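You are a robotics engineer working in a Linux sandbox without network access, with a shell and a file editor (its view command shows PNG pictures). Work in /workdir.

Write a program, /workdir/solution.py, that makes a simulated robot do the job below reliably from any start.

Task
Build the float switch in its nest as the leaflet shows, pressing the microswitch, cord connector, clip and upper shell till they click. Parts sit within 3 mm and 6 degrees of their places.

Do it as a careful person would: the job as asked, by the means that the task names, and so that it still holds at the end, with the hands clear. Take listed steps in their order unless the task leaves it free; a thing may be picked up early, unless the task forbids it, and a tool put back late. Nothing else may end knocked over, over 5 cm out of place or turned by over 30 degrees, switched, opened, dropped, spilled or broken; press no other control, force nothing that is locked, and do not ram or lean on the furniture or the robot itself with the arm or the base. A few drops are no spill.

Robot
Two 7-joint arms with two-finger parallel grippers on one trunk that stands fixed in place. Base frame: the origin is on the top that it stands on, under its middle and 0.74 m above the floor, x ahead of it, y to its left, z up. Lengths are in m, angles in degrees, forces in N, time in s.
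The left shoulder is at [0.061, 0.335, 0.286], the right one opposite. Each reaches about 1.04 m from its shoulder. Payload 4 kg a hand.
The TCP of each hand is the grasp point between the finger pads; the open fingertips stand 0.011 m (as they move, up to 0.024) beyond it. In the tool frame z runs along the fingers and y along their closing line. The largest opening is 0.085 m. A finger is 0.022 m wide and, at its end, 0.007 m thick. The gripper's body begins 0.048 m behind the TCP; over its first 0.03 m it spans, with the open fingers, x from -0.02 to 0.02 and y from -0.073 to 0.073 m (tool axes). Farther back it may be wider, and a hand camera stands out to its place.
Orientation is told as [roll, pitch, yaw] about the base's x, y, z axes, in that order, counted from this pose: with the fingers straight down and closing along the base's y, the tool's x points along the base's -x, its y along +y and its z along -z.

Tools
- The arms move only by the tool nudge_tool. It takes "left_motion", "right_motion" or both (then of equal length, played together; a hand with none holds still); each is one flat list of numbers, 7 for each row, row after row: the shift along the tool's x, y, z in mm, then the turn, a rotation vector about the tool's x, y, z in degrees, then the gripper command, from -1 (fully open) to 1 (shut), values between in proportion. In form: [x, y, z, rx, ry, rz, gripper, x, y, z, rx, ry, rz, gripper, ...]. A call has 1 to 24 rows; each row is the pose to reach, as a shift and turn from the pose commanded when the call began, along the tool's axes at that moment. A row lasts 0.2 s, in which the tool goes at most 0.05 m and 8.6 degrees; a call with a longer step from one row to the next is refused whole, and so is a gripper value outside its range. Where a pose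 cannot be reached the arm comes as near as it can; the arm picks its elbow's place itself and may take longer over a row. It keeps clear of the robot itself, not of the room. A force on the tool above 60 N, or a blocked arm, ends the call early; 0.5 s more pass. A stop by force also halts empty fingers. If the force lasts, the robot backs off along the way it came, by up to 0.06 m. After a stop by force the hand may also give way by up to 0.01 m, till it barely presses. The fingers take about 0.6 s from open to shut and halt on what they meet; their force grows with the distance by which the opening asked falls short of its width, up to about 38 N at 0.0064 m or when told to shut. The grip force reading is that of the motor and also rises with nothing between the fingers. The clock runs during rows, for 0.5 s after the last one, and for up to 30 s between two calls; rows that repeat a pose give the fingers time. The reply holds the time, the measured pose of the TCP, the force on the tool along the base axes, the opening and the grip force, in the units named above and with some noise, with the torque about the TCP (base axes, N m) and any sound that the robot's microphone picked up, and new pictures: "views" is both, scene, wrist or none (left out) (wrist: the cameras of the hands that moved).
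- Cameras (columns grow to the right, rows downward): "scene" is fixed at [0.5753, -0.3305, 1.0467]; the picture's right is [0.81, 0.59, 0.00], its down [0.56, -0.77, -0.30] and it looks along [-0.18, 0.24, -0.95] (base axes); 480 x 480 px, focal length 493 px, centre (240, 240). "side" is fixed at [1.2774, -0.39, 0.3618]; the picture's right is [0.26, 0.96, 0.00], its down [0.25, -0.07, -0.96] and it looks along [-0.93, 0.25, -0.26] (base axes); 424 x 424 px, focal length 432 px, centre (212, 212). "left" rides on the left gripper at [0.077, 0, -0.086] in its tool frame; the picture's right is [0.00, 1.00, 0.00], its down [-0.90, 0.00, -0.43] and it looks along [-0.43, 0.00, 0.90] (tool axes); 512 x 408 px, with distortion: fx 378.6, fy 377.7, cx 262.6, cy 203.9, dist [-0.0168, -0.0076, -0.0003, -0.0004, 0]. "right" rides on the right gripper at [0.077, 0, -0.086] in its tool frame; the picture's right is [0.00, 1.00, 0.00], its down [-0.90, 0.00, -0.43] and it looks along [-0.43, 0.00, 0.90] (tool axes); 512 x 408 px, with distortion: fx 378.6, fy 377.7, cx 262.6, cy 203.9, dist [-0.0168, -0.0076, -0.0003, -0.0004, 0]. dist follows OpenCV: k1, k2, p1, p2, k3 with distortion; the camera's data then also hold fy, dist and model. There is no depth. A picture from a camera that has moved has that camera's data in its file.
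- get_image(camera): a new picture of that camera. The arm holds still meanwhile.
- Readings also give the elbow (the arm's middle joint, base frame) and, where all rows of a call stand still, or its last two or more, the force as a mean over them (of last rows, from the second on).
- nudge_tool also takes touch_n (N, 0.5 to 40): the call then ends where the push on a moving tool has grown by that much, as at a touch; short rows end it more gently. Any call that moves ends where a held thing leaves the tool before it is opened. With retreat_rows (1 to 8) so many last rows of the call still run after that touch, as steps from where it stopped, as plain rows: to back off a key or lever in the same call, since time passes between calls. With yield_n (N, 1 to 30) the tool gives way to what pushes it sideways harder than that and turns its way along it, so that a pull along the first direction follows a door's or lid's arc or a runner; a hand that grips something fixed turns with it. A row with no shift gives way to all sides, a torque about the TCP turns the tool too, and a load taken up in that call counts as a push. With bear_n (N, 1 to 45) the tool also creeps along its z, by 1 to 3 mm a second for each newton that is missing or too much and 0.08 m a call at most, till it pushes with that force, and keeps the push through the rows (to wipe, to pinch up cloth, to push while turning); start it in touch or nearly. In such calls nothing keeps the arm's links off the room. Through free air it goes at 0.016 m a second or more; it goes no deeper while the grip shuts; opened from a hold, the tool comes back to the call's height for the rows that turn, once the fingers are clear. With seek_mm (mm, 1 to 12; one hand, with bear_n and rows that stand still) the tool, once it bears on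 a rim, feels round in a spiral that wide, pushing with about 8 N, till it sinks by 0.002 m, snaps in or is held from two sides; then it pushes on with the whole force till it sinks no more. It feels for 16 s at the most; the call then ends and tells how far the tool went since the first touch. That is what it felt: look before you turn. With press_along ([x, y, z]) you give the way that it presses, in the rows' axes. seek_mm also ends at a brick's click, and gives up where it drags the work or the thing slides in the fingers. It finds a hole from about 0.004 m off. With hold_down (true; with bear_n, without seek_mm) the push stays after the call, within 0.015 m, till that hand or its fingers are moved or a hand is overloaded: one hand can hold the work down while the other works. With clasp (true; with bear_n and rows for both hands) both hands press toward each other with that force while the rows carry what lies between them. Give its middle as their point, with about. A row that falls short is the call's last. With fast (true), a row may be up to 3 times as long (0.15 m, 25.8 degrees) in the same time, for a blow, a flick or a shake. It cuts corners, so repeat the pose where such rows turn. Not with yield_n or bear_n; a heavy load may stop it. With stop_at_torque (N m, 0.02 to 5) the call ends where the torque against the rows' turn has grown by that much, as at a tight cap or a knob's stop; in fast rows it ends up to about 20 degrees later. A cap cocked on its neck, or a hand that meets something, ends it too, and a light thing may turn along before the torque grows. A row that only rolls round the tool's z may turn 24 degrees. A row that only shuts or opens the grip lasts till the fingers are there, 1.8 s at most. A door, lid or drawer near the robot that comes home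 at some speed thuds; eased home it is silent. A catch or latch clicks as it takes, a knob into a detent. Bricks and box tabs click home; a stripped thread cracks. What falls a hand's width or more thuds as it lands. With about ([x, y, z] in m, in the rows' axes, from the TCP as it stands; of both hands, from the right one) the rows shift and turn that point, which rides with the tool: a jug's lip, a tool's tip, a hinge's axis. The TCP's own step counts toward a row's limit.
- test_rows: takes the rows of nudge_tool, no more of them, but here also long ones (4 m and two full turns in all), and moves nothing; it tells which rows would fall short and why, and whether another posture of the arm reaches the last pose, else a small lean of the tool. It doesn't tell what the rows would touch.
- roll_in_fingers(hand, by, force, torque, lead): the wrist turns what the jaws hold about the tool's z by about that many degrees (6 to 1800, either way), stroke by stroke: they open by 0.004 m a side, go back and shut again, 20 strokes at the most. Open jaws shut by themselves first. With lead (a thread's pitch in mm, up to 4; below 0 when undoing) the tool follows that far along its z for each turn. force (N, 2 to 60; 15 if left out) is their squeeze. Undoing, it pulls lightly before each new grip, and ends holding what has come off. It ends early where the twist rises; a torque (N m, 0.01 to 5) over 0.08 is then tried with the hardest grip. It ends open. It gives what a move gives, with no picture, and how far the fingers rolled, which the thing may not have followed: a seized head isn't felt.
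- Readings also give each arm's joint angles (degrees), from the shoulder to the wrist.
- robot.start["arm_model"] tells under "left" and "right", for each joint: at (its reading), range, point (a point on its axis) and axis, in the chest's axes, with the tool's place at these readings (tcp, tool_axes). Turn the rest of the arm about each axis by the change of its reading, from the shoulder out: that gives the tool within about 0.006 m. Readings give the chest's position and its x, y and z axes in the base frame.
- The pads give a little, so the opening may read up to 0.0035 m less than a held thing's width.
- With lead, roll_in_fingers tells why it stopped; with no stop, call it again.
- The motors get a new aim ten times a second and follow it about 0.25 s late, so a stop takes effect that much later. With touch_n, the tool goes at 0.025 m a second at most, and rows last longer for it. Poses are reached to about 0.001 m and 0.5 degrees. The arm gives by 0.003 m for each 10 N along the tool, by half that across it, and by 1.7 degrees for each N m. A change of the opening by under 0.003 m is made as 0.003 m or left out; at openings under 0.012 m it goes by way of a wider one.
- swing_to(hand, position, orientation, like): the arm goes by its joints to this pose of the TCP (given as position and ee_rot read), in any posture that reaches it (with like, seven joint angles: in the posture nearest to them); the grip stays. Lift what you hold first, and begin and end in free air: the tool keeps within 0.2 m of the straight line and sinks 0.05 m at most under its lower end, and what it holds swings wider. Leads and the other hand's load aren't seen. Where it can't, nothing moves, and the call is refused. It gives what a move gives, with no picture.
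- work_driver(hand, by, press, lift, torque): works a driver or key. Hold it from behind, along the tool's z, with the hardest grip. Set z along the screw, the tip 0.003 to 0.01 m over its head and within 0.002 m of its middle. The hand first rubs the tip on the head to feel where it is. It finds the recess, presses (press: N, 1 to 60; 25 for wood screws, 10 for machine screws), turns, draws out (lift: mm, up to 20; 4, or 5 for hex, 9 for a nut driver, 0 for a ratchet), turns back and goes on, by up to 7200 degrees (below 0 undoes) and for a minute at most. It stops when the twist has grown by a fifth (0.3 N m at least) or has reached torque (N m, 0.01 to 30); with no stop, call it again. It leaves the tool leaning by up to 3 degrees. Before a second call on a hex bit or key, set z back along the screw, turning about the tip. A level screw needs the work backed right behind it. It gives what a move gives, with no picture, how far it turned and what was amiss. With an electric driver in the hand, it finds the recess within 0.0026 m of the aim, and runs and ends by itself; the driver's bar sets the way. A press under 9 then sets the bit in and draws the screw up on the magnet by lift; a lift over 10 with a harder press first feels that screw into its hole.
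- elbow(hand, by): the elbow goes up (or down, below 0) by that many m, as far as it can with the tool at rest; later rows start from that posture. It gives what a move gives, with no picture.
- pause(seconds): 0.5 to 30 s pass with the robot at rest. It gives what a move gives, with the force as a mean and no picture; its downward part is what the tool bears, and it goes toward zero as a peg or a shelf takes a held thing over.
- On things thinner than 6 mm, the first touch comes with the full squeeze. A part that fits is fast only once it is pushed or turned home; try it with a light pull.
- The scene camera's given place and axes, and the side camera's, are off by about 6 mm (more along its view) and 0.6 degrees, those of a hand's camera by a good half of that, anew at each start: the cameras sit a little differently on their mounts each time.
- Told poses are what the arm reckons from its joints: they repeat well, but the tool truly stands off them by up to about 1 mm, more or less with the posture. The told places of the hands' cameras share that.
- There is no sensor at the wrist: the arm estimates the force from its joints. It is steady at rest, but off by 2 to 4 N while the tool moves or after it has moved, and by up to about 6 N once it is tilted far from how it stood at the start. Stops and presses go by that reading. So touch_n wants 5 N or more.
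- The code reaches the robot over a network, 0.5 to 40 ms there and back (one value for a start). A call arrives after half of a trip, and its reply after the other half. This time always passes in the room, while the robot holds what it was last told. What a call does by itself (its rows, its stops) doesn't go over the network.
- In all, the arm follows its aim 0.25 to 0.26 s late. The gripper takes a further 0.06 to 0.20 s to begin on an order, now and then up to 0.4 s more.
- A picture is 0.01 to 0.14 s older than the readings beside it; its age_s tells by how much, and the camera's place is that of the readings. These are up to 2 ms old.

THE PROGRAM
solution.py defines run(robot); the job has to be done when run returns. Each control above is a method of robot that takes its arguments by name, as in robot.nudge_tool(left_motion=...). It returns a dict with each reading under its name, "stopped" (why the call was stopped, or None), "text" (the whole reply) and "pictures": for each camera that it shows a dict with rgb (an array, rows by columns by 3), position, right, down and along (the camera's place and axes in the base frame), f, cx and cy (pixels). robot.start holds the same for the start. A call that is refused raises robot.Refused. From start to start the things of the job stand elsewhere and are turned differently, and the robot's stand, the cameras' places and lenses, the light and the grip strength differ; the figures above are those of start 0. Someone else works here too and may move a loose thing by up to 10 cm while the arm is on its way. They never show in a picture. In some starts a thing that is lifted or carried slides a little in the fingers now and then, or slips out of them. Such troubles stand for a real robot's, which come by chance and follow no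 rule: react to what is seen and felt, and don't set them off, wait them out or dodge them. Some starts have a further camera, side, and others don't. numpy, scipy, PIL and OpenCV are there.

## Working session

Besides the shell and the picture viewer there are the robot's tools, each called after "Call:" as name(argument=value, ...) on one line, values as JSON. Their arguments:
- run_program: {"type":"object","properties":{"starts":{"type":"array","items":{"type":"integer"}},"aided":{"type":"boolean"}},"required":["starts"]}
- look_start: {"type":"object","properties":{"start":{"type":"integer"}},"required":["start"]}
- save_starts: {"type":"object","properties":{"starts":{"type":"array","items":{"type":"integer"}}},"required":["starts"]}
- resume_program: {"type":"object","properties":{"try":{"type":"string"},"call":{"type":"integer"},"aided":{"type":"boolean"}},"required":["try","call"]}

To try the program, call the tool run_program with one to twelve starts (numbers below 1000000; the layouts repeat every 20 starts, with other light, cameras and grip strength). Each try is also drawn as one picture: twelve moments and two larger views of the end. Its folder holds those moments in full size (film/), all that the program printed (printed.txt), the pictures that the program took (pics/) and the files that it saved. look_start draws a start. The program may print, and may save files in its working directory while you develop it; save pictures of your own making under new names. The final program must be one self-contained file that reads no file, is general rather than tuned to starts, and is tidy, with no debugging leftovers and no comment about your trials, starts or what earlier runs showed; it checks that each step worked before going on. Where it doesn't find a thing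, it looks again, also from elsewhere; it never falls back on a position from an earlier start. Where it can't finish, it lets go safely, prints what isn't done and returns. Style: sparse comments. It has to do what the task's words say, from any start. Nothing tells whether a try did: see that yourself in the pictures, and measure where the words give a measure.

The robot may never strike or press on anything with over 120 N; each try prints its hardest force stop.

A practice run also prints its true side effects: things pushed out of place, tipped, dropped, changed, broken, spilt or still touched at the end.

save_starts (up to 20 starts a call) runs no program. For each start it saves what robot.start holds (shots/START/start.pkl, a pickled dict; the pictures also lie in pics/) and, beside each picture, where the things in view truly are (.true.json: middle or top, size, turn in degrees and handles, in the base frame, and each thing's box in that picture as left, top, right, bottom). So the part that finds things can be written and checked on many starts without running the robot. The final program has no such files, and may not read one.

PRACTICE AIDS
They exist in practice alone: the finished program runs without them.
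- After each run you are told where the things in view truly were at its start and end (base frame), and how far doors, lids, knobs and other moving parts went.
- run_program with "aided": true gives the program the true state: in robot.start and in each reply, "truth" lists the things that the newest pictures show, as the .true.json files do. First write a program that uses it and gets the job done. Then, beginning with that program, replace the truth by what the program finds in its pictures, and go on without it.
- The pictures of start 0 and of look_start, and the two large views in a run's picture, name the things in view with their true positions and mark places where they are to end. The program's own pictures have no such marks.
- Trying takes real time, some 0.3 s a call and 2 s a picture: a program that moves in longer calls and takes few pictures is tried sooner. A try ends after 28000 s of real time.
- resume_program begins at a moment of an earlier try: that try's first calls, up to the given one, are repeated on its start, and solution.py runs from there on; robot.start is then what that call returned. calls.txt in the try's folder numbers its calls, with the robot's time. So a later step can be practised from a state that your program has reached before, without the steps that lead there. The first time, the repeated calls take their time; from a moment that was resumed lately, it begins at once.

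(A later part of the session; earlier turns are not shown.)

```bash
cd /workdir; python3 tools/rep.py 20; grep -h -B14 -A12 "slipped out" runs/020_start5/notes.txt | cut -c1-220;  grep -h -B10 -A10 "slipped out" runs/020_start9/notes.txt | cut -c1-220
```

```text
## 020_start5 DONE snaps 4 ['END sim time 492.6 calls 331 real 358']
    ball cage : grasp (0, 0) False [('right', 0.4), ('right', 0.5)]
    ball cage : set down at (422.0 -273.5 0.0 | 0.0 0.0 -45.1)
    ball cage : SLID (-0.3 0.0 -4.5 | -0.0 -0.0 -0.0) kept 0.227 free 0.595 px 8.52 TRUE c(90.9 105.6 57.5) yaw 0 tilt 1 z [0.057, 0.074]
    steel ball : grasp (-8, 0) False [('left', 1.62)]
    steel ball : set down at (159.8 -238.1 0.0 | 0.0 0.0 -45.0)
    clip : SLID (0.4 -0.0 -3.3 | -0.0 -0.2 0.2) kept 0.325 free 0.746 px 7.4 TRUE c(-18.2 -0.1 61.9) yaw -179 tilt 0 z [0.062, 0.078]
    upper shell : grasp (0, 0) False [('right', 0.92), ('right', 0.02)]
    upper shell : SLID (-0.2 0.1 -0.4 | 0.0 0.5 0.1) kept 0.803 free 0.893 px 0.895 TRUE c(183.0 -167.9 78.4) yaw 155 tilt 0 z [0.072, 0.1]
    upper shell : set down at (446.0 -225.5 0.0 | 0.0 0.0 -45.0)
    upper shell : [nudge_tool t=444.9] stopped in row 5 (left hand): the held thing left the tool; the commanded pose is now the measured one
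    upper shell : TROUBLE the upper shell slipped out of the fingers 444.9 296
    upper shell : SLID (1.4 0.4 -1.3 | -0.1 3.1 1.1) kept 0.148 free 0.881 px 9.669 TRUE c(74.3 157.4 74.4) yaw -0 tilt 3 z [0.065, 0.099]
## 020_start7 DONE snaps 4 ['END sim time 379.5 calls 275 real 292']
    lower shell : grasp (8, 0) False [('right', 1.43), ('left', 2.43)]
    lower shell : set down at (278.0 106.9 0.0 | 0.0 0.0 -89.9)
    microswitch : SLID (1.0 0.0 -1.2 | 0.0 -2.6 -0.2) kept 0.559 free 0.764 px 1.59 TRUE c(20.8 0.3 57.8) yaw -0 tilt 0 z [0.06, 0.071]
    steel ball : SLID (-1.2 -0.0 -1.3 | -0.0 0.0 0.0) kept 0.326 free 0.433 px 0.839 TRUE c(-22.5 -0.5 63.8) yaw 154 tilt 0 z [0.062, 0.081]
    steel ball : SLID (0.8 0.0 0.5 | -0.0 0.0 0.0) kept 0.307 free 0.455 px 0.98 TRUE c(-21.3 -0.4 24.9) yaw 154 tilt 0 z [0.023, 0.042]
    upper shell : down (-0.0 0.1 2.3 | -0.0 -0.2 -0.2) [0.4 1.1 7.3] proud 2.503
## 020_start8 DONE snaps 4 ['END sim time 349.1 calls 244 real 259']
    microswitch : SLID (-0.1 -0.0 -2.1 | 0.0 -1.1 -0.0) kept 0.092 free 0.685 px 4.385 TRUE c(21.8 -0.0 54.3) yaw 0 tilt 1 z [0.057, 0.068]
    cord connector : SLID (-0.0 0.0 0.2 | 0.0 -1.5 -0.0) kept 0.616 free 0.716 px 1.525 TRUE c(55.9 0.2 30.8) yaw 0 tilt 0 z [0.031, 0.047]
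    striker : SLID (-0.2 -0.2 -0.3 | -0.0 2.0 0.2) kept 0.517 free 0.684 px 1.059 TRUE c(3.8 -0.9 52.9) yaw -0 tilt 0 z [0.051, 0.071]
## 020_start9 DONE snaps 4 ['END sim time 384.6 calls 274 real 288']
    upper shell : grasp (8, 0) False [('right', 0.49), ('right', 1.39)]
    upper shell : set down at (686.0 -35.0 0.0 | 0.0 0.0 -0.0)
    upper shell : [swing_to t=307.8] stopped (right hand): the held thing left the tool; the commanded pose is now the measured one
    upper shell : NOTE resync (-58.2 -45.2 -2.8 | -7.9 7.0 82.7)
    upper shell : TROUBLE the upper shell slipped out of the fingers 307.8 222
    upper shell : grasp (8, 0) False [('right', 0.1), ('right', 1.0)]
    upper shell : set down at (686.0 -35.0 0.0 | 0.0 0.0 -0.0)
    upper shell : down (0.7 0.5 2.3 | -0.1 -0.1 0.1) [-3.   1.3  4.4] proud 2.45
track (295.1 -532.3 -0.2 | 0.0 -0.0 109.5) 0.901
track (295.3 -532.3 -0.4 | 0.0 -0.0 109.5) 0.868
gripped (295.2 -532.1 -0.4 | 0.1 0.2 109.6) 0.888 width 0.057 in hand (0.3 0.1 0.0 | 0.1 0.2 0.2)
in hand (-0.2 0.1 -0.4 | 0.0 0.5 0.1) kept 0.803 free 0.893 px 0.895 0.057
SLID (-0.2 0.1 -0.4 | 0.0 0.5 0.1) kept 0.803 free 0.893 px 0.895 TRUE c(183.0 -167.9 78.4) yaw 155 tilt 0 z [0.072, 0.1]
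set down at (446.0 -225.5 0.0 | 0.0 0.0 -45.0)
in hand (0.0 -0.2 0.0 | -0.1 -0.0 0.1) kept 0.847 free 0.883 px 0.476 0.057
in hand (0.1 -0.1 0.3 | -0.2 -0.3 -0.1) kept 0.84 free 0.875 px 0.605 0.057
recognise upper shell 0.405 (446.6 -224.6 -0.6 | 0.0 -0.0 -41.5)
grasp (0, 0) True [('left', 1.42), ('left', 0.52)]
track (447.4 -225.8 -0.1 | 0.0 -0.0 -44.2) 0.762
track (447.6 -226.0 0.5 | -0.0 -0.0 -44.7) 0.826
gripped (447.3 -226.3 0.5 | -0.3 0.2 -44.6) 0.895 width 0.057 in hand (-0.2 -0.0 -0.1 | -0.2 0.3 0.1)
   [nudge_tool t=444.9] stopped in row 5 (left hand): the held thing left the tool; the commanded pose is now the measured one
TROUBLE the upper shell slipped out of the fingers 444.9 296
recognise upper shell 0.816 (449.1 -226.4 0.7 | 0.0 0.0 -45.7)
grasp (0, 0) True [('left', 1.48), ('left', 0.09)]
track (448.6 -226.2 0.6 | -0.0 -0.0 -45.7) 0.906
track (448.7 -226.3 0.7 | -0.0 -0.0 -45.8) 0.82
gripped (448.5 -226.2 0.5 | -0.3 -0.0 -45.8) 0.891 width 0.057 in hand (-0.0 -0.1 0.1 | -0.2 -0.1 -0.1)
in hand (1.4 0.4 -1.3 | -0.1 3.1 1.1) kept 0.148 free 0.881 px 9.669 0.057
SLID (1.4 0.4 -1.3 | -0.1 3.1 1.1) kept 0.148 free 0.881 px 9.669 TRUE c(74.3 157.4 74.4) yaw -0 tilt 3 z [0.065, 0.099]
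in hand (0.1 -0.1 0.3 | -0.1 -0.4 0.1) kept 0.878 free 0.904 px 0.415 0.057
nest moved (-0.0 -0.1 0.5 | 0.0 -0.0 -0.0) 0.97 / lower shell (0.0 0.1 -0.0 | 0.0 0.0 0.5) 0.00 / ball cage (0.3 0.5 -0.0 | 0.0 0.0 -0.1) 0.00
hover error (-0.4 -0.3 56.8 | 0.0 0.2 0.0)
in hand (0.1 -0.1 0.3 | -0.1 -0.3 0.1) kept 0.886 free 0.906 px 0.441 0.057
nest moved (-0.0 0.4 -0.0 | 0.0 -0.0 0.0) 0.97 / lower shell (0.0 0.1 -0.0 | 0.0 0.0 0.5) 0.00 / ball cage (0.3 0.5 -0.0 | 0.0 0.0 -0.1) 0.00
===== upper shell 282.9 209
recognise upper shell 0.708 (743.8 -132.6 -0.3 | -0.0 0.0 -144.3)
grasp (8, 0) False [('right', 0.49), ('right', 1.39)]
track (743.9 -132.3 -0.7 | -0.0 -0.0 -144.2) 0.665
track (744.5 -131.9 -0.2 | -0.0 -0.0 -144.3) 0.406
gripped (744.1 -132.2 -0.1 | -0.0 -0.0 -144.4) 0.569 width 0.057 in hand (0.4 -0.0 -0.2 | 0.0 0.2 -0.2)
in hand (0.2 -0.1 0.1 | -0.0 -0.4 -0.1) kept 0.573 free 0.577 px 0.244 0.057
set down at (686.0 -35.0 0.0 | 0.0 0.0 -0.0)
   [swing_to t=307.8] stopped (right hand): the held thing left the tool; the commanded pose is now the measured one
NOTE resync (-58.2 -45.2 -2.8 | -7.9 7.0 82.7)
TROUBLE the upper shell slipped out of the fingers 307.8 222
recognise upper shell 0.502 (723.5 -67.8 -0.8 | 0.0 -0.0 -103.8)
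grasp (8, 0) False [('right', 0.1), ('right', 1.0)]
track (723.5 -67.6 -1.1 | 0.0 -0.0 -103.9) 0.664
track (723.9 -65.2 0.1 | 0.0 -0.0 -103.9) 0.372
gripped (723.7 -65.6 0.3 | -0.0 0.1 -104.0) 0.342 width 0.057 in hand (0.8 -0.1 -0.2 | -0.0 0.1 -0.2)
in hand (-0.0 -0.0 -0.2 | -0.0 0.9 -0.0) kept 0.557 free 0.569 px 1.097 0.057
set down at (686.0 -35.0 0.0 | 0.0 0.0 -0.0)
in hand (-0.0 0.0 -0.3 | 0.0 0.9 0.0) kept 0.545 free 0.564 px 1.032 0.057
in hand (-0.0 -0.1 -0.5 | 0.0 0.8 -0.3) kept 0.531 free 0.562 px 0.651 0.057
recognise upper shell 0.697 (687.2 -34.7 -0.0 | 0.0 -0.0 -0.1)
```

```bash
cd /workdir && wc -l src/*.py tools/dbg.py tools/build.py && cat src/10_head.py src/20_mesh.py
```

```text
   79 src/10_head.py
  124 src/20_mesh.py
  137 src/25_parts.py
  188 src/30_view.py
   90 src/35_chart.py
  321 src/40_arm.py
  258 src/50_cell.py
  254 src/60_build.py
   48 tools/dbg.py
    9 tools/build.py
 1508 total
"""Builds the float switch in its nest, in the leaflet's order.

Parts are found by colour, measured by fitting edge models to the hand cameras'
pictures, measured again in the fingers, set in and, where they snap, pressed
till the microphone reports the click.
"""
import collections
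import functools
import itertools
import math

import cv2
import numpy as np
from scipy import ndimage
from scipy.spatial import ConvexHull
from scipy.spatial.transform import Rotation

MM = 0.001
UP = np.array([0.0, 0.0, 1.0])


class Trouble(Exception):
    """A step went wrong in a way that another attempt may mend."""


# ---------------------------------------------------------------- geometry

def frame(R=np.eye(3), p=(0, 0, 0)):
    T = np.eye(4)
    T[:3, :3], T[:3, 3] = R, p
    return T


def shift(x=0.0, y=0.0, z=0.0):
    return frame(p=(x, y, z))


def turn(x=0.0, y=0.0, z=0.0):
    return frame(Rotation.from_euler('xyz', [x, y, z], degrees=True).as_matrix())


def inv(T):
    return frame(T[:3, :3].T, -T[:3, :3].T @ T[:3, 3])


def apply(T, pts):
    return np.asarray(pts) @ T[:3, :3].T + T[:3, 3]


def twist(v):
    return frame(Rotation.from_rotvec(v[3:]).as_matrix(), v[:3])


def rotvec(T):
    return Rotation.from_matrix(T[:3, :3]).as_rotvec(degrees=True)


def heading(T):
    return math.degrees(math.atan2(T[1, 0], T[0, 0]))


def lean(T):
    return math.degrees(math.acos(np.clip(T[2, 2], -1, 1)))


def upright(T, z=0.0):
    return shift(T[0, 3], T[1, 3], z) @ turn(z=heading(T))


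def wrap(a):
    return (a + 180) % 360 - 180


def unit(v):
    return v / np.maximum(np.linalg.norm(v, axis=-1, keepdims=True), 1e-12)


DOWN = frame(np.diag([-1.0, 1.0, -1.0]))

# ---------------------------------------------------------------- shapes (mm)

def loft(rings, closed=False):
    """Vertices and faces of a solid through rings of points that run anticlockwise."""
    rings = np.asarray(rings, float)
    m, n = rings.shape[:2]
    faces = [[k * n + i, k * n + (i + 1) % n, (k + 1) % m * n + (i + 1) % n, (k + 1) % m * n + i]
             for k in range(m if closed else m - 1) for i in range(n)]
    if not closed:
        faces += [list(range(n))[::-1], list(range((m - 1) * n, m * n))]
    return rings.reshape(-1, 3), faces


def level(outline, z):
    return np.c_[outline, np.full(len(outline), z)]


def oblong(x0, x1, y0, y1):
    return np.array([(x0, y0), (x1, y0), (x1, y1), (x0, y1)], float)


def box(x0, x1, y0, y1, z0, z1):
    outline = oblong(x0, x1, *sorted((y0, y1)))
    return loft([level(outline, z0), level(outline, z1)])


def circle(x, y, r, n=16):
    a = np.arange(n) * 2 * np.pi / n
    return np.c_[x + r * np.cos(a), y + r * np.sin(a)]


def rounded_box(x0, x1, y0, y1, z0, z1, r):
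    a = np.radians(np.arange(4) * 30)
    corners = oblong(x0 + r, x1 - r, y0 + r, y1 - r)

    def outline(s):
        return np.vstack([c + s * np.c_[np.cos(a + (k + 2) * np.pi / 2), np.sin(a + (k + 2) * np.pi / 2)]
                          for k, c in enumerate(corners)])
    return loft([level(outline(max(r * np.sin(t), 0.01)), z0 + r - r * np.cos(t)) for t in a]
                + [level(outline(max(r * np.cos(t), 0.01)), z1 - r + r * np.sin(t)) for t in a])


def egg(shape, grow=0.0, notch=0.0):
    """Outline round two circles, from the narrow end; with a notch it is left open there."""
    xa, ra, xb, rb = shape
    flank = math.acos((ra - rb) / (xb - xa))
    ra, rb = ra + grow, rb + grow
    small = np.linspace(math.asin(notch / rb) if notch else flank / 15, flank, 8)
    large = np.linspace(flank, 2 * np.pi - flank, 25)
    upper = np.c_[xb + rb * np.cos(small), rb * np.sin(small)]
    return np.vstack([upper, np.c_[xa + ra * np.cos(large), ra * np.sin(large)], upper[::-1] * [1, -1]])


def wall(shape, profile, notch=0.0):
    """A profile of (outward offset, height) swept along an egg."""
    rings = np.array([level(egg(shape, g, notch), z) for g, z in profile])
    return loft(rings.transpose(1, 0, 2)[:, ::-1], closed=not notch)


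class Model:
    """The faces and edges of some solids."""

    def __init__(self, solids):
        vertices, triangles, edges, normals = [], [], [], []
        for v, faces in solids:
            first, sides = sum(map(len, vertices)), {}
            vertices.append(v * MM)
            for f in faces:
                normal = unit(np.cross(v[f], np.roll(v[f], -1, axis=0)).sum(0))
                triangles += [(first + f[0], first + a, first + b) for a, b in zip(f[1:], f[2:])]
                for a, b in zip(f, f[1:] + f[:1]):
                    sides.setdefault((first + min(a, b), first + max(a, b)), []).append(normal)
            edges += list(sides)
            normals += list(sides.values())
        self.blocks, self.vertices, self.triangles = vertices, np.vstack(vertices), np.array(triangles)
        self.edges, self.normals = np.array(edges), np.array(normals)
        self.sharp = (self.normals[:, 0] * self.normals[:, 1]).sum(1) < 0.8
        self.low, self.high = self.vertices.min(0), self.vertices.max(0)
        self.middle = (self.low + self.high) / 2

    def faces(self, T):
        return apply(T, self.vertices)[self.triangles]

    def outline(self, eye, spacing):
        """Points along the creases and outlines that face the eye, and their directions."""
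        a, b = self.vertices[self.edges.T]
        front = np.einsum('eki,ei->ek', self.normals, eye - a) > 0
        live = np.flatnonzero((front[:, 0] != front[:, 1]) | (self.sharp & front.all(1)))
        seen = np.linalg.norm(np.cross(b - a, unit(eye - a))[live], axis=1)
        counts = np.round(seen / spacing + 0.1).astype(int)
        index = np.repeat(live, counts)
        share = np.concatenate([(np.arange(n) + 0.5) / n for n in counts] + [[]])
        return a[index] + share[:, None] * (b - a)[index], unit(b - a)[index]


class MirrorBall(Model):
    """A polished ball shows its outline and, more clearly, the horizon that it mirrors."""

    def __init__(self, radius):
        self.radius = radius * MM
        super().__init__([loft([level(circle(0, 0, radius * math.sin(a), 12), radius * (1 - math.cos(a)))
                                for a in np.linspace(0.1, np.pi - 0.1, 9)])])

    def outline(self, eye, spacing):
        sight = unit(eye - self.middle)
        side = unit(np.cross(sight, [0.1, 1, 0]))
        ring = circle(0, 0, 1, max(12, int(5 * self.radius / spacing)))
        curves = [ring @ [side, np.cross(sight, side)], unit(sight + level(ring, -0.03))]
        along = [unit(np.roll(c, -1, axis=0) - np.roll(c, 1, axis=0)) for c in curves]
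        return self.middle + self.radius * np.vstack(curves), np.vstack(along)


def hidden(eye, pts, faces, slack=0.0004):
    """Which points have a face between them and the eye."""
    a, b, c = (faces - eye).transpose(1, 0, 2)
    normal = np.cross(b - a, c - a)
    offset = (normal * a).sum(1)
    near = offset < 0
    a, b, c, normal, offset = (x[near] for x in (a, b, c, normal, offset))
    reach = np.linalg.norm(pts - eye, axis=1)
    rays = (pts - eye) / reach[:, None]
    inside = (rays @ np.cross(a, b).T < 0) & (rays @ np.cross(b, c).T < 0) & (rays @ np.cross(c, a).T < 0)
    return (inside & ((rays @ normal.T) * (reach - slack)[:, None] < offset)).any(1)
```

```bash
cd /workdir && cat src/25_parts.py src/30_view.py
```

```text
# ---------------------------------------------------------------- the job's things (mm)
# Each stands on z = 0 with +x toward the cord's end of the float.

SHELL = (-24.85, 26.35, 32.95, 17.9)
SIDES = (-1, 1)


def nest_solids():
    return [box(-79.6, 89.6, -49.7, 49.7, 0.2, 7.2), box(58, 70.7, -7.7, 7.7, 7.8, 13.5),
            wall(SHELL, [(0.7, 7.8), (6.15, 7.8), (6.15, 12.7), (2.15, 12.7), (0.7, 10.8)])]


def lower_shell_solids():
    solids = [wall(SHELL, [(-3, 0), (0, 0), (0, 13.8), (-3, 13.8)], notch=5),
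              loft([level(egg(SHELL, -0.5), 0.1), level(egg(SHELL, -0.5), 3.9)]),
              box(15.2, 31, -12.85, 12.85, 3.9, 9.9), box(-44.4, -41.3, -8, 8, 3.9, 8.9)]
    for s in SIDES:
        solids += [box(-32.9, -6.9, s * 14, s * 17, 3.9, 8.9), box(5.7, 8.6, s * 5, s * 13, 3.9, 8.9),
                   loft([level(circle(26, s * 9.5, r, 12), z) for r, z in ((1.35, 9.9), (1.35, 15.3), (0.5, 17))])]
    return solids


def switch_solids():
    solids = [box(-7.85, 7.85, -13.85, 13.85, 0, 10.3), box(-10.4, -7.85, -2.9, 2.9, 2.7, 7.4)]
    for s in SIDES:
        solids += [box(7.85, 12, s * 2.7, s * 7.3, 4, 4.8),
                   loft([level(circle(3, s * 9.45, 1.95, 10), z) for z in (9.3, 10.32)])]
    return solids


def connector_solids():
    sockets = [loft([np.insert(circle(s * 3.5, 8, 2.5, 10), 0, x, axis=1) for x in (14.5, 15.45)]) for s in SIDES]
    return [rounded_box(-2.55, 15, -7.9, 7.9, 0, 16, 1.8), box(-11.85, -2.6, -4.2, 4.2, 0, 16),
            box(-13.9, -11.85, -6.35, 6.35, 0, 16)] + sockets


def cage_solids():
    def flared(outline):
        return loft([level(outline(flare), z) for flare, z in ((0, 2.3), (0, 14.3), (1.1, 16))])
    solids = [box(-23, 23, -13.5, 13.5, 0, 2.3), flared(lambda f: oblong(-23, -19.5 - f, -11.1, 11.1))]
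    for s in SIDES:
        solids += [flared(lambda f: oblong(-23, 23, *sorted((s * (10 + f), s * 13.5)))),
                   flared(lambda f: oblong(19.4, 23, *sorted((s * (3.6 + f), s * 10))))]
    return solids


def striker_solids():
    return [box(-7.35, -2.55, -9.1, 9.1, 0.2, 19.7), box(-2.55, 7.8, -2.95, 2.95, 0.2, 19.7)]


def clip_solids():
    solids = [box(-22.9, 22.9, -13.35, 13.35, 13.1, 15.6)]
    for s in SIDES:
        solids += [box(-12, 12, s * 13.9, s * 16.7, 0, 16), box(-22.9, 22.9, s * 10.4, s * 13.35, 4.5, 13.1),
                   box(23.35, 26, s * 4.4, s * 10, 0, 16), box(-26, -23.35, s * 4.4, s * 10, 0, 16)]
    return solids


def upper_shell_solids():
    shape = (-24.9, 28.95, 32.8, 20.4)
    dome = [level(egg(shape, 7.8 * (math.cos(a) - 1)), 20 + 8.7 * math.sin(a)) for a in np.radians(range(0, 91, 15))]
    rim = [(-5.4, 4.2), (-1.4, 4.2), (-1.4, 0), (0, 0), (0, 13), (-5.4, 13)]
    return [wall(shape, rim, notch=4.9), loft([level(egg(shape), 13)] + dome)]


class Part:
    """A part: how it looks, how it is held and where it belongs.

    place is its x and z in the lower shell, grip the x of the fingertips and their usual and greatest height,
    colour its mean over a disc of radius core, press the x at which a part that snaps is pushed home,
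    entry how far along x from its place it has the most room on the way down.
    """

    def __init__(self, name, model, place, grip, width, colour, core, press=None, entry=0, turns=(0,)):
        self.name, self.model, self.turns = name, model, turns
        self.place = shift(place[0] * MM, 0, place[1] * MM)
        self.grip_x, self.grip_z, self.grip_limit = np.multiply(grip, MM)
        self.width, self.core, self.entry, self.colour = width * MM, core * MM, entry * MM, np.array(colour)
        self.press = None if press is None else np.array([press * MM, 0, model.high[2]])
        self.radius = np.linalg.norm(model.vertices[:, :2], axis=1).max()
        self.round = isinstance(model, MirrorBall)
        self.pose = self.spot = None
        self.loose = press is not None

    def mismatch(self, colour):
        strength = np.linalg.norm(self.colour[1:])
        slack = np.array([0.09 + 0.25 * strength, 0.015 + 0.22 * strength, 0.015 + 0.22 * strength])
        return (((colour - self.colour) / slack) ** 2).sum(-1)


def leaflet_parts():
    """The parts in the leaflet's order."""
    return [
        Part('lower shell', Model(lower_shell_solids()), (0, 0), (-24, 6.5, 10), 52, (-0.3, -0.5, 0.66), 17),
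        Part('microswitch', Model(switch_solids()), (23, 10), (0, 5, 6.5), 28, (-0.42, 0.11, 0.07), 9, press=1),
        Part('cord connector', Model(connector_solids()), (56.3, 6), (8.5, 4, 11), 16, (-0.18, 0.05, 0.12), 7, press=-6, entry=-0.8),
        Part('ball cage', Model(cage_solids()), (-17.8, 4.2), (0, 10.8, 12), 27, (0.2, 0.08, 0.04), 14),
        Part('striker', Model(striker_solids()), (3.8, 6.6), (-5, 14.5, 15.5), 18, (-0.25, -0.6, -0.32), 5, entry=-1.3),
        Part('steel ball', MirrorBall(9.5), (-21, 6.6), (0, 7, 8.3), 19, (0.25, 0.07, 0.08), 5, turns=range(0, 180, 20)),
        Part('clip', Model(clip_solids()), (-17.8, 16), (0, 5, 11), 33, (0.1, 0.27, -1.15), 12, press=0, turns=(0, 180)),
        Part('upper shell', Model(upper_shell_solids()), (0, 9.5), (-24, 6, 15), 57, (-0.05, 1.0, 0.03), 17, press=0)]


# ---------------------------------------------------------------- the gripper (mm, tool frame)

CAMERA = shift(0.0768, 0, -0.0861) @ turn(y=-25.49) @ turn(z=90)


def tip_reach(width):
    """How far the fingertips stand beyond the TCP at an opening (m)."""
    return math.sqrt(0.05715 ** 2 - (width / 2 - 0.0056) ** 2) - 0.03255


def pad_model(width):
    half, tip = width / 2 / MM, tip_reach(width) / MM
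    a = np.radians(range(0, 91, 30))
    side = np.vstack([[(11, tip - 37.5)], np.c_[6 + 5 * np.cos(a), tip - 5 + 5 * np.sin(a)]])
    outline = np.vstack([side, side[::-1] * [-1, 1]])
    return Model([loft([np.insert(outline, 1, y, axis=1) for y in sorted((s * (half + y0), s * (half + y1)))[::-1]])
                  for s in SIDES for y0, y1 in ((0, 1.55), (1.55, 6.6))])


def finger_model(width):
    """Blocks that cover the fingers, to tell what they hide."""
    half, tip = width / 2 / MM, tip_reach(width) / MM
    return Model([box(-x, x, s * half, s * (half + y), tip - z0, tip - z1) for s in SIDES
                  for x, y, z0, z1 in ((11, 6.6, 38, 0), (8, 15, 45, 6), (14, 42, 75, 39))])


def finger_points(width):
    """Points on the leading faces of the fingers."""
    half, tip = width / 2, tip_reach(width)
    return np.array([(x * MM, s * (half + y * MM), tip - z * MM) for s in SIDES
                     for xs, ys, z in ((11, (0, 6.6), 0), (8, (11, 15), 7), (14, (20, 31, 42), 39))
                     for x in np.linspace(-xs, xs, 5) for y in ys])


# ---------------------------------------------------------------- pictures

def log_colour(rgb):
    r, g, b = np.moveaxis(np.log(rgb + 8), -1, 0)
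    return np.stack([(r + g + b) / 3, r - g, b - g], axis=-1).astype(np.float32)


def bench_colour(colours):
    """The bench is the greenest large surface in a picture."""
    if len(colours) < 50:
        return np.zeros(3, np.float32)
    grey = colours[:, 1] + colours[:, 2]
    bench = np.median(colours[grey <= np.percentile(grey, 50)], axis=0)
    off = np.linalg.norm(colours[:, 1:] - bench[1:], axis=1)
    return np.median(colours[off <= max(0.05, off.min())], axis=0)


class View:
    """A picture with its camera; a hand camera's pose follows its arm's calibration."""

    def __init__(self, picture, arm=None):
        axes = np.array([picture['right'], picture['down'], picture['along']], float).T
        self.told = frame(Rotation.from_matrix(axes).as_matrix(), picture['position'])
        self.arm, self.body = arm, None
        self.f = np.array([picture['f'], picture.get('fy', picture['f'])], float)
        self.c = np.array([picture['cx'], picture['cy']], float) - (0 if arm else 0.5)
        self.dist = np.array(picture.get('dist', np.zeros(5)), float)
        self.rgb = np.asarray(picture['rgb'])[..., :3].astype(np.float32)
        self.size = np.array(self.rgb.shape[1::-1])
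        light = self.rgb.mean(2)
        r, g, b = self.rgb.transpose(2, 0, 1) / (light + 25)
        tint = cv2.GaussianBlur(np.dstack([r - g, (r + g) / 2 - b]), (0, 0), 0.9)
        shade = cv2.GaussianBlur(2 * np.sqrt((light + 25) / 130), (0, 0), 0.6)
        self.features = np.dstack([shade, 1.3 * tint[..., 0], 0.9 * tint[..., 1]])
        self.tool = self.told @ inv(CAMERA)
        self.fingers = finger_model(arm.width).faces(self.tool) if arm else np.zeros((0, 3, 3))

    @property
    def pose(self):
        return self.told @ self.arm.mount if self.arm else self.told

    def oriented(self):
        """Saturated contrast across eight directions, spread by a pixel or two."""
        gx, gy = (cv2.Sobel(self.features, cv2.CV_32F, *d) / 8 for d in ((1, 0), (0, 1)))
        c = np.array([np.linalg.norm(gx * math.cos(a) + gy * math.sin(a), axis=2) for a in np.arange(8) * np.pi / 8])
        c = np.maximum(c - 0.5 * np.roll(c, 4, axis=0), 0)
        return np.array([cv2.GaussianBlur(cv2.dilate(m, np.ones((3, 3))), (0, 0), 0.8) for m in c / (c + 0.04)])

    def pixels(self, cam):
        x, y = (cam[..., :2] / np.maximum(cam[..., 2:], 0.01)).T
        k1, k2, p1, p2, k3 = self.dist
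        r2 = np.minimum(x * x + y * y, 1.5)
        s = 1 + r2 * (k1 + r2 * (k2 + r2 * k3))
        bent = np.array([x * s + 2 * p1 * x * y + p2 * (r2 + 2 * x * x), y * s + p1 * (r2 + 2 * y * y) + 2 * p2 * x * y])
        return bent.T * self.f + self.c

    def project(self, pts):
        return self.pixels(apply(inv(self.pose), pts))

    def ground(self, uv, z=0.0):
        """Where the rays through pixels meet a level plane."""
        K = np.array([[self.f[0], 0, self.c[0]], [0, self.f[1], self.c[1]], [0, 0, 1]])
        xy = cv2.undistortPoints(np.array(uv, float).reshape(-1, 1, 2), K, self.dist)[:, 0]
        T = self.pose
        rays = np.c_[xy, np.ones(len(xy))] @ T[:3, :3].T
        return (T[:3, 3] + rays * ((z - T[2, 3]) / np.minimum(rays[:, 2:], -0.01))).reshape(*np.shape(uv)[:-1], 3)

    def inside(self, uv, margin=0):
        return np.all((uv >= margin) & (uv <= self.size - 1 - margin), axis=-1)

    def covered(self, spheres=(), faces=()):
        """A mask of the pixels behind the fingers, some spheres and some triangles."""
        mask = np.zeros(self.size[::-1], np.uint8)
        for *centre, radius in spheres:
            x, y, z = apply(inv(self.pose), centre)
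            if z > radius and math.hypot(x, y) < 1.2 * z:
                uv = self.project([centre])[0]
                cv2.circle(mask, (int(uv[0]), int(uv[1])), int(self.f[0] * radius * math.hypot(x, y, z) / z ** 2), 1, -1)
        triangles = np.vstack([self.fingers, *faces])
        cam = apply(inv(self.pose), triangles.reshape(-1, 3))
        uv = np.clip(self.pixels(cam), -3000, 3000).reshape(-1, 3, 2)
        for corners in uv[(cam[:, 2].reshape(-1, 3) > 0.01).all(1)]:
            cv2.fillConvexPoly(mask, np.round(corners).astype(np.int32), 1)
        return cv2.dilate(mask, np.ones((3, 3))).astype(np.float32)

    def sample(self, image, uv):
        flat = uv.reshape(-1, uv.shape[-2], 2).astype(np.float32)
        out = cv2.remap(image, flat[..., 0], flat[..., 1], cv2.INTER_LINEAR, borderMode=cv2.BORDER_REPLICATE)
        return out.reshape(uv.shape[:-1] + image.shape[2:])


class Edges:
    """A model's visible edge points in one view, with the picture's contrast across each."""
    STEP = 0.5

    def __init__(self, view, model, T, reach, others=(), spacing=3.5):
        self.view, self.reach = view, reach
        eye = view.pose[:3, 3]
        local_eye = apply(inv(T), eye)
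        self.scale = np.linalg.norm(local_eye - model.middle) / view.f[0]
        local, along = model.outline(local_eye, spacing * self.scale)
        pts = apply(T, local)
        uv = view.project(pts)
        tangent = unit(view.project(apply(T, local + 1e-4 * along)) - uv)
        normal = tangent[:, ::-1] * [1, -1]
        keep = view.inside(uv, 4) & ~hidden(eye, pts, model.faces(T))
        cover = np.vstack([view.fingers, *others])
        if len(cover) and keep.any():
            across = normal @ view.pose[:3, :2].T * 2.5 * self.scale
            lifted = pts + unit(eye - pts) * 0.001
            keep &= ~(hidden(eye, lifted + across, cover) | hidden(eye, lifted - across, cover))
        self.local, self.uv, self.normal, tangent = local[keep], uv[keep], normal[keep], tangent[keep]
        self.offsets = np.arange(-reach - 1, reach + 1.01, self.STEP)
        self.contrast = np.zeros((len(self.uv), len(self.offsets)))
        if reach and len(self.uv):
            spots = self.uv[:, None] + self.offsets[None, :, None] * self.normal[:, None]
            profile = np.mean([view.sample(view.features, spots + k * tangent[:, None])
                               for k in (-1.5, -0.5, 0.5, 1.5)], axis=0)
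            self.contrast[:, 1:-1] = np.linalg.norm(profile[:, 2:] - profile[:, :-2], axis=2)

    def moved(self, T):
        """How far each point lies along its normal at another pose, in pixels."""
        return ((self.view.project(apply(T, self.local)) - self.uv) * self.normal).sum(1)

    def match(self, spread):
        """The offset of the likeliest contrast peak for each point, and its weight."""
        c = self.contrast
        peak = np.zeros(c.shape, bool)
        peak[:, 2:-2] = (c[:, 2:-2] >= c[:, 1:-3]) & (c[:, 2:-2] > c[:, 3:-1])
        merit = peak * c / (c + 0.1) * np.exp(-0.5 * (self.offsets / spread) ** 2)
        k = np.clip(merit.argmax(1), 1, c.shape[1] - 2)
        i = np.arange(len(c))
        a, b, e = c[i, k - 1], c[i, k], c[i, k + 1]
        fine = np.clip(0.5 * (a - e) / np.minimum(a - 2 * b + e, -1e-6), -0.5, 0.5)
        return self.offsets[k] + fine * self.STEP, (merit[i, k] > 0) * b ** 2 / (b ** 2 + 0.04 ** 2)



def fit(views, model, T, sigma, anchor=None, others=(), spreads=(3, 2, 1.3, 1, 0.8)):
    """The pose near T that lays a model's edges on the pictures' edges, and the share of them found.

    sigma is how far T may be off (mm and degrees) along and about the anchor's axes.
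    """
    anchor = T if anchor is None else anchor
    scale = np.r_[np.multiply(sigma[:3], MM), np.radians(sigma[3:])]
    x, found = np.zeros(6), [0.0]

    def at(x):
        return anchor @ twist(x * scale) @ inv(anchor) @ T

    for spread in spreads:
        H, b, found = np.eye(6), -x, []
        for view in views:
            edges = Edges(view, model, at(x), int(2 * spread + 2), others)
            if len(edges.uv) > 5:
                d, w = edges.match(spread)
                found += list(w * np.exp(-0.5 * (d / 0.7) ** 2))
                w = w / (1 + (d / (0.6 * spread)) ** 2) ** 2
                J = np.array([edges.moved(at(x + 0.01 * u)) for u in np.eye(6)]) / 0.01
                H, b = H + (J * w) @ J.T, b + J @ (w * d)
        x = x + np.linalg.solve(H, b)
    return at(x), float(np.sum(found) / max(len(found), 25))


def search(view, model, poses, reach, others=(), level=True):
    """Slides each pose over the picture by up to reach (m); the best places, best first, with their scores."""
    eye = view.pose[:3, 3]
    r = int(np.clip(reach * view.f[0] / np.linalg.norm(eye - poses[0][:3, 3]), 2, 70))
    windows = np.lib.stride_tricks.sliding_window_view(
        np.pad(view.oriented, ((0, 0), (r, r), (r, r))), (2 * r + 1, 2 * r + 1), axis=(1, 2))
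    ranked = []
    for T in poses:
        edges = Edges(view, model, T, 0, others, spacing=3 + np.ptp(model.vertices) / 0.04)
        if len(edges.uv) < 8:
            continue
        u, v = np.round(edges.uv).astype(int).T
        k = np.round(np.arctan2(edges.normal[:, 1], edges.normal[:, 0]) * 8 / np.pi).astype(int) % 8
        score = windows[k, v, u].sum(0) / (len(u) + 5)
        best = np.array(np.unravel_index(score.argmax(), score.shape))[::-1] - r
        middle = apply(T, model.middle)
        if level:
            by = view.ground(view.project(middle[None]) + best, middle[2])[0] - middle
        else:
            by = view.pose[:3, :2] @ (best / view.f) * ((middle - eye) @ view.pose[:3, 2])
        ranked.append((float(score.max()), shift(*by) @ T))
    return sorted(ranked, key=lambda item: -item[0])
```

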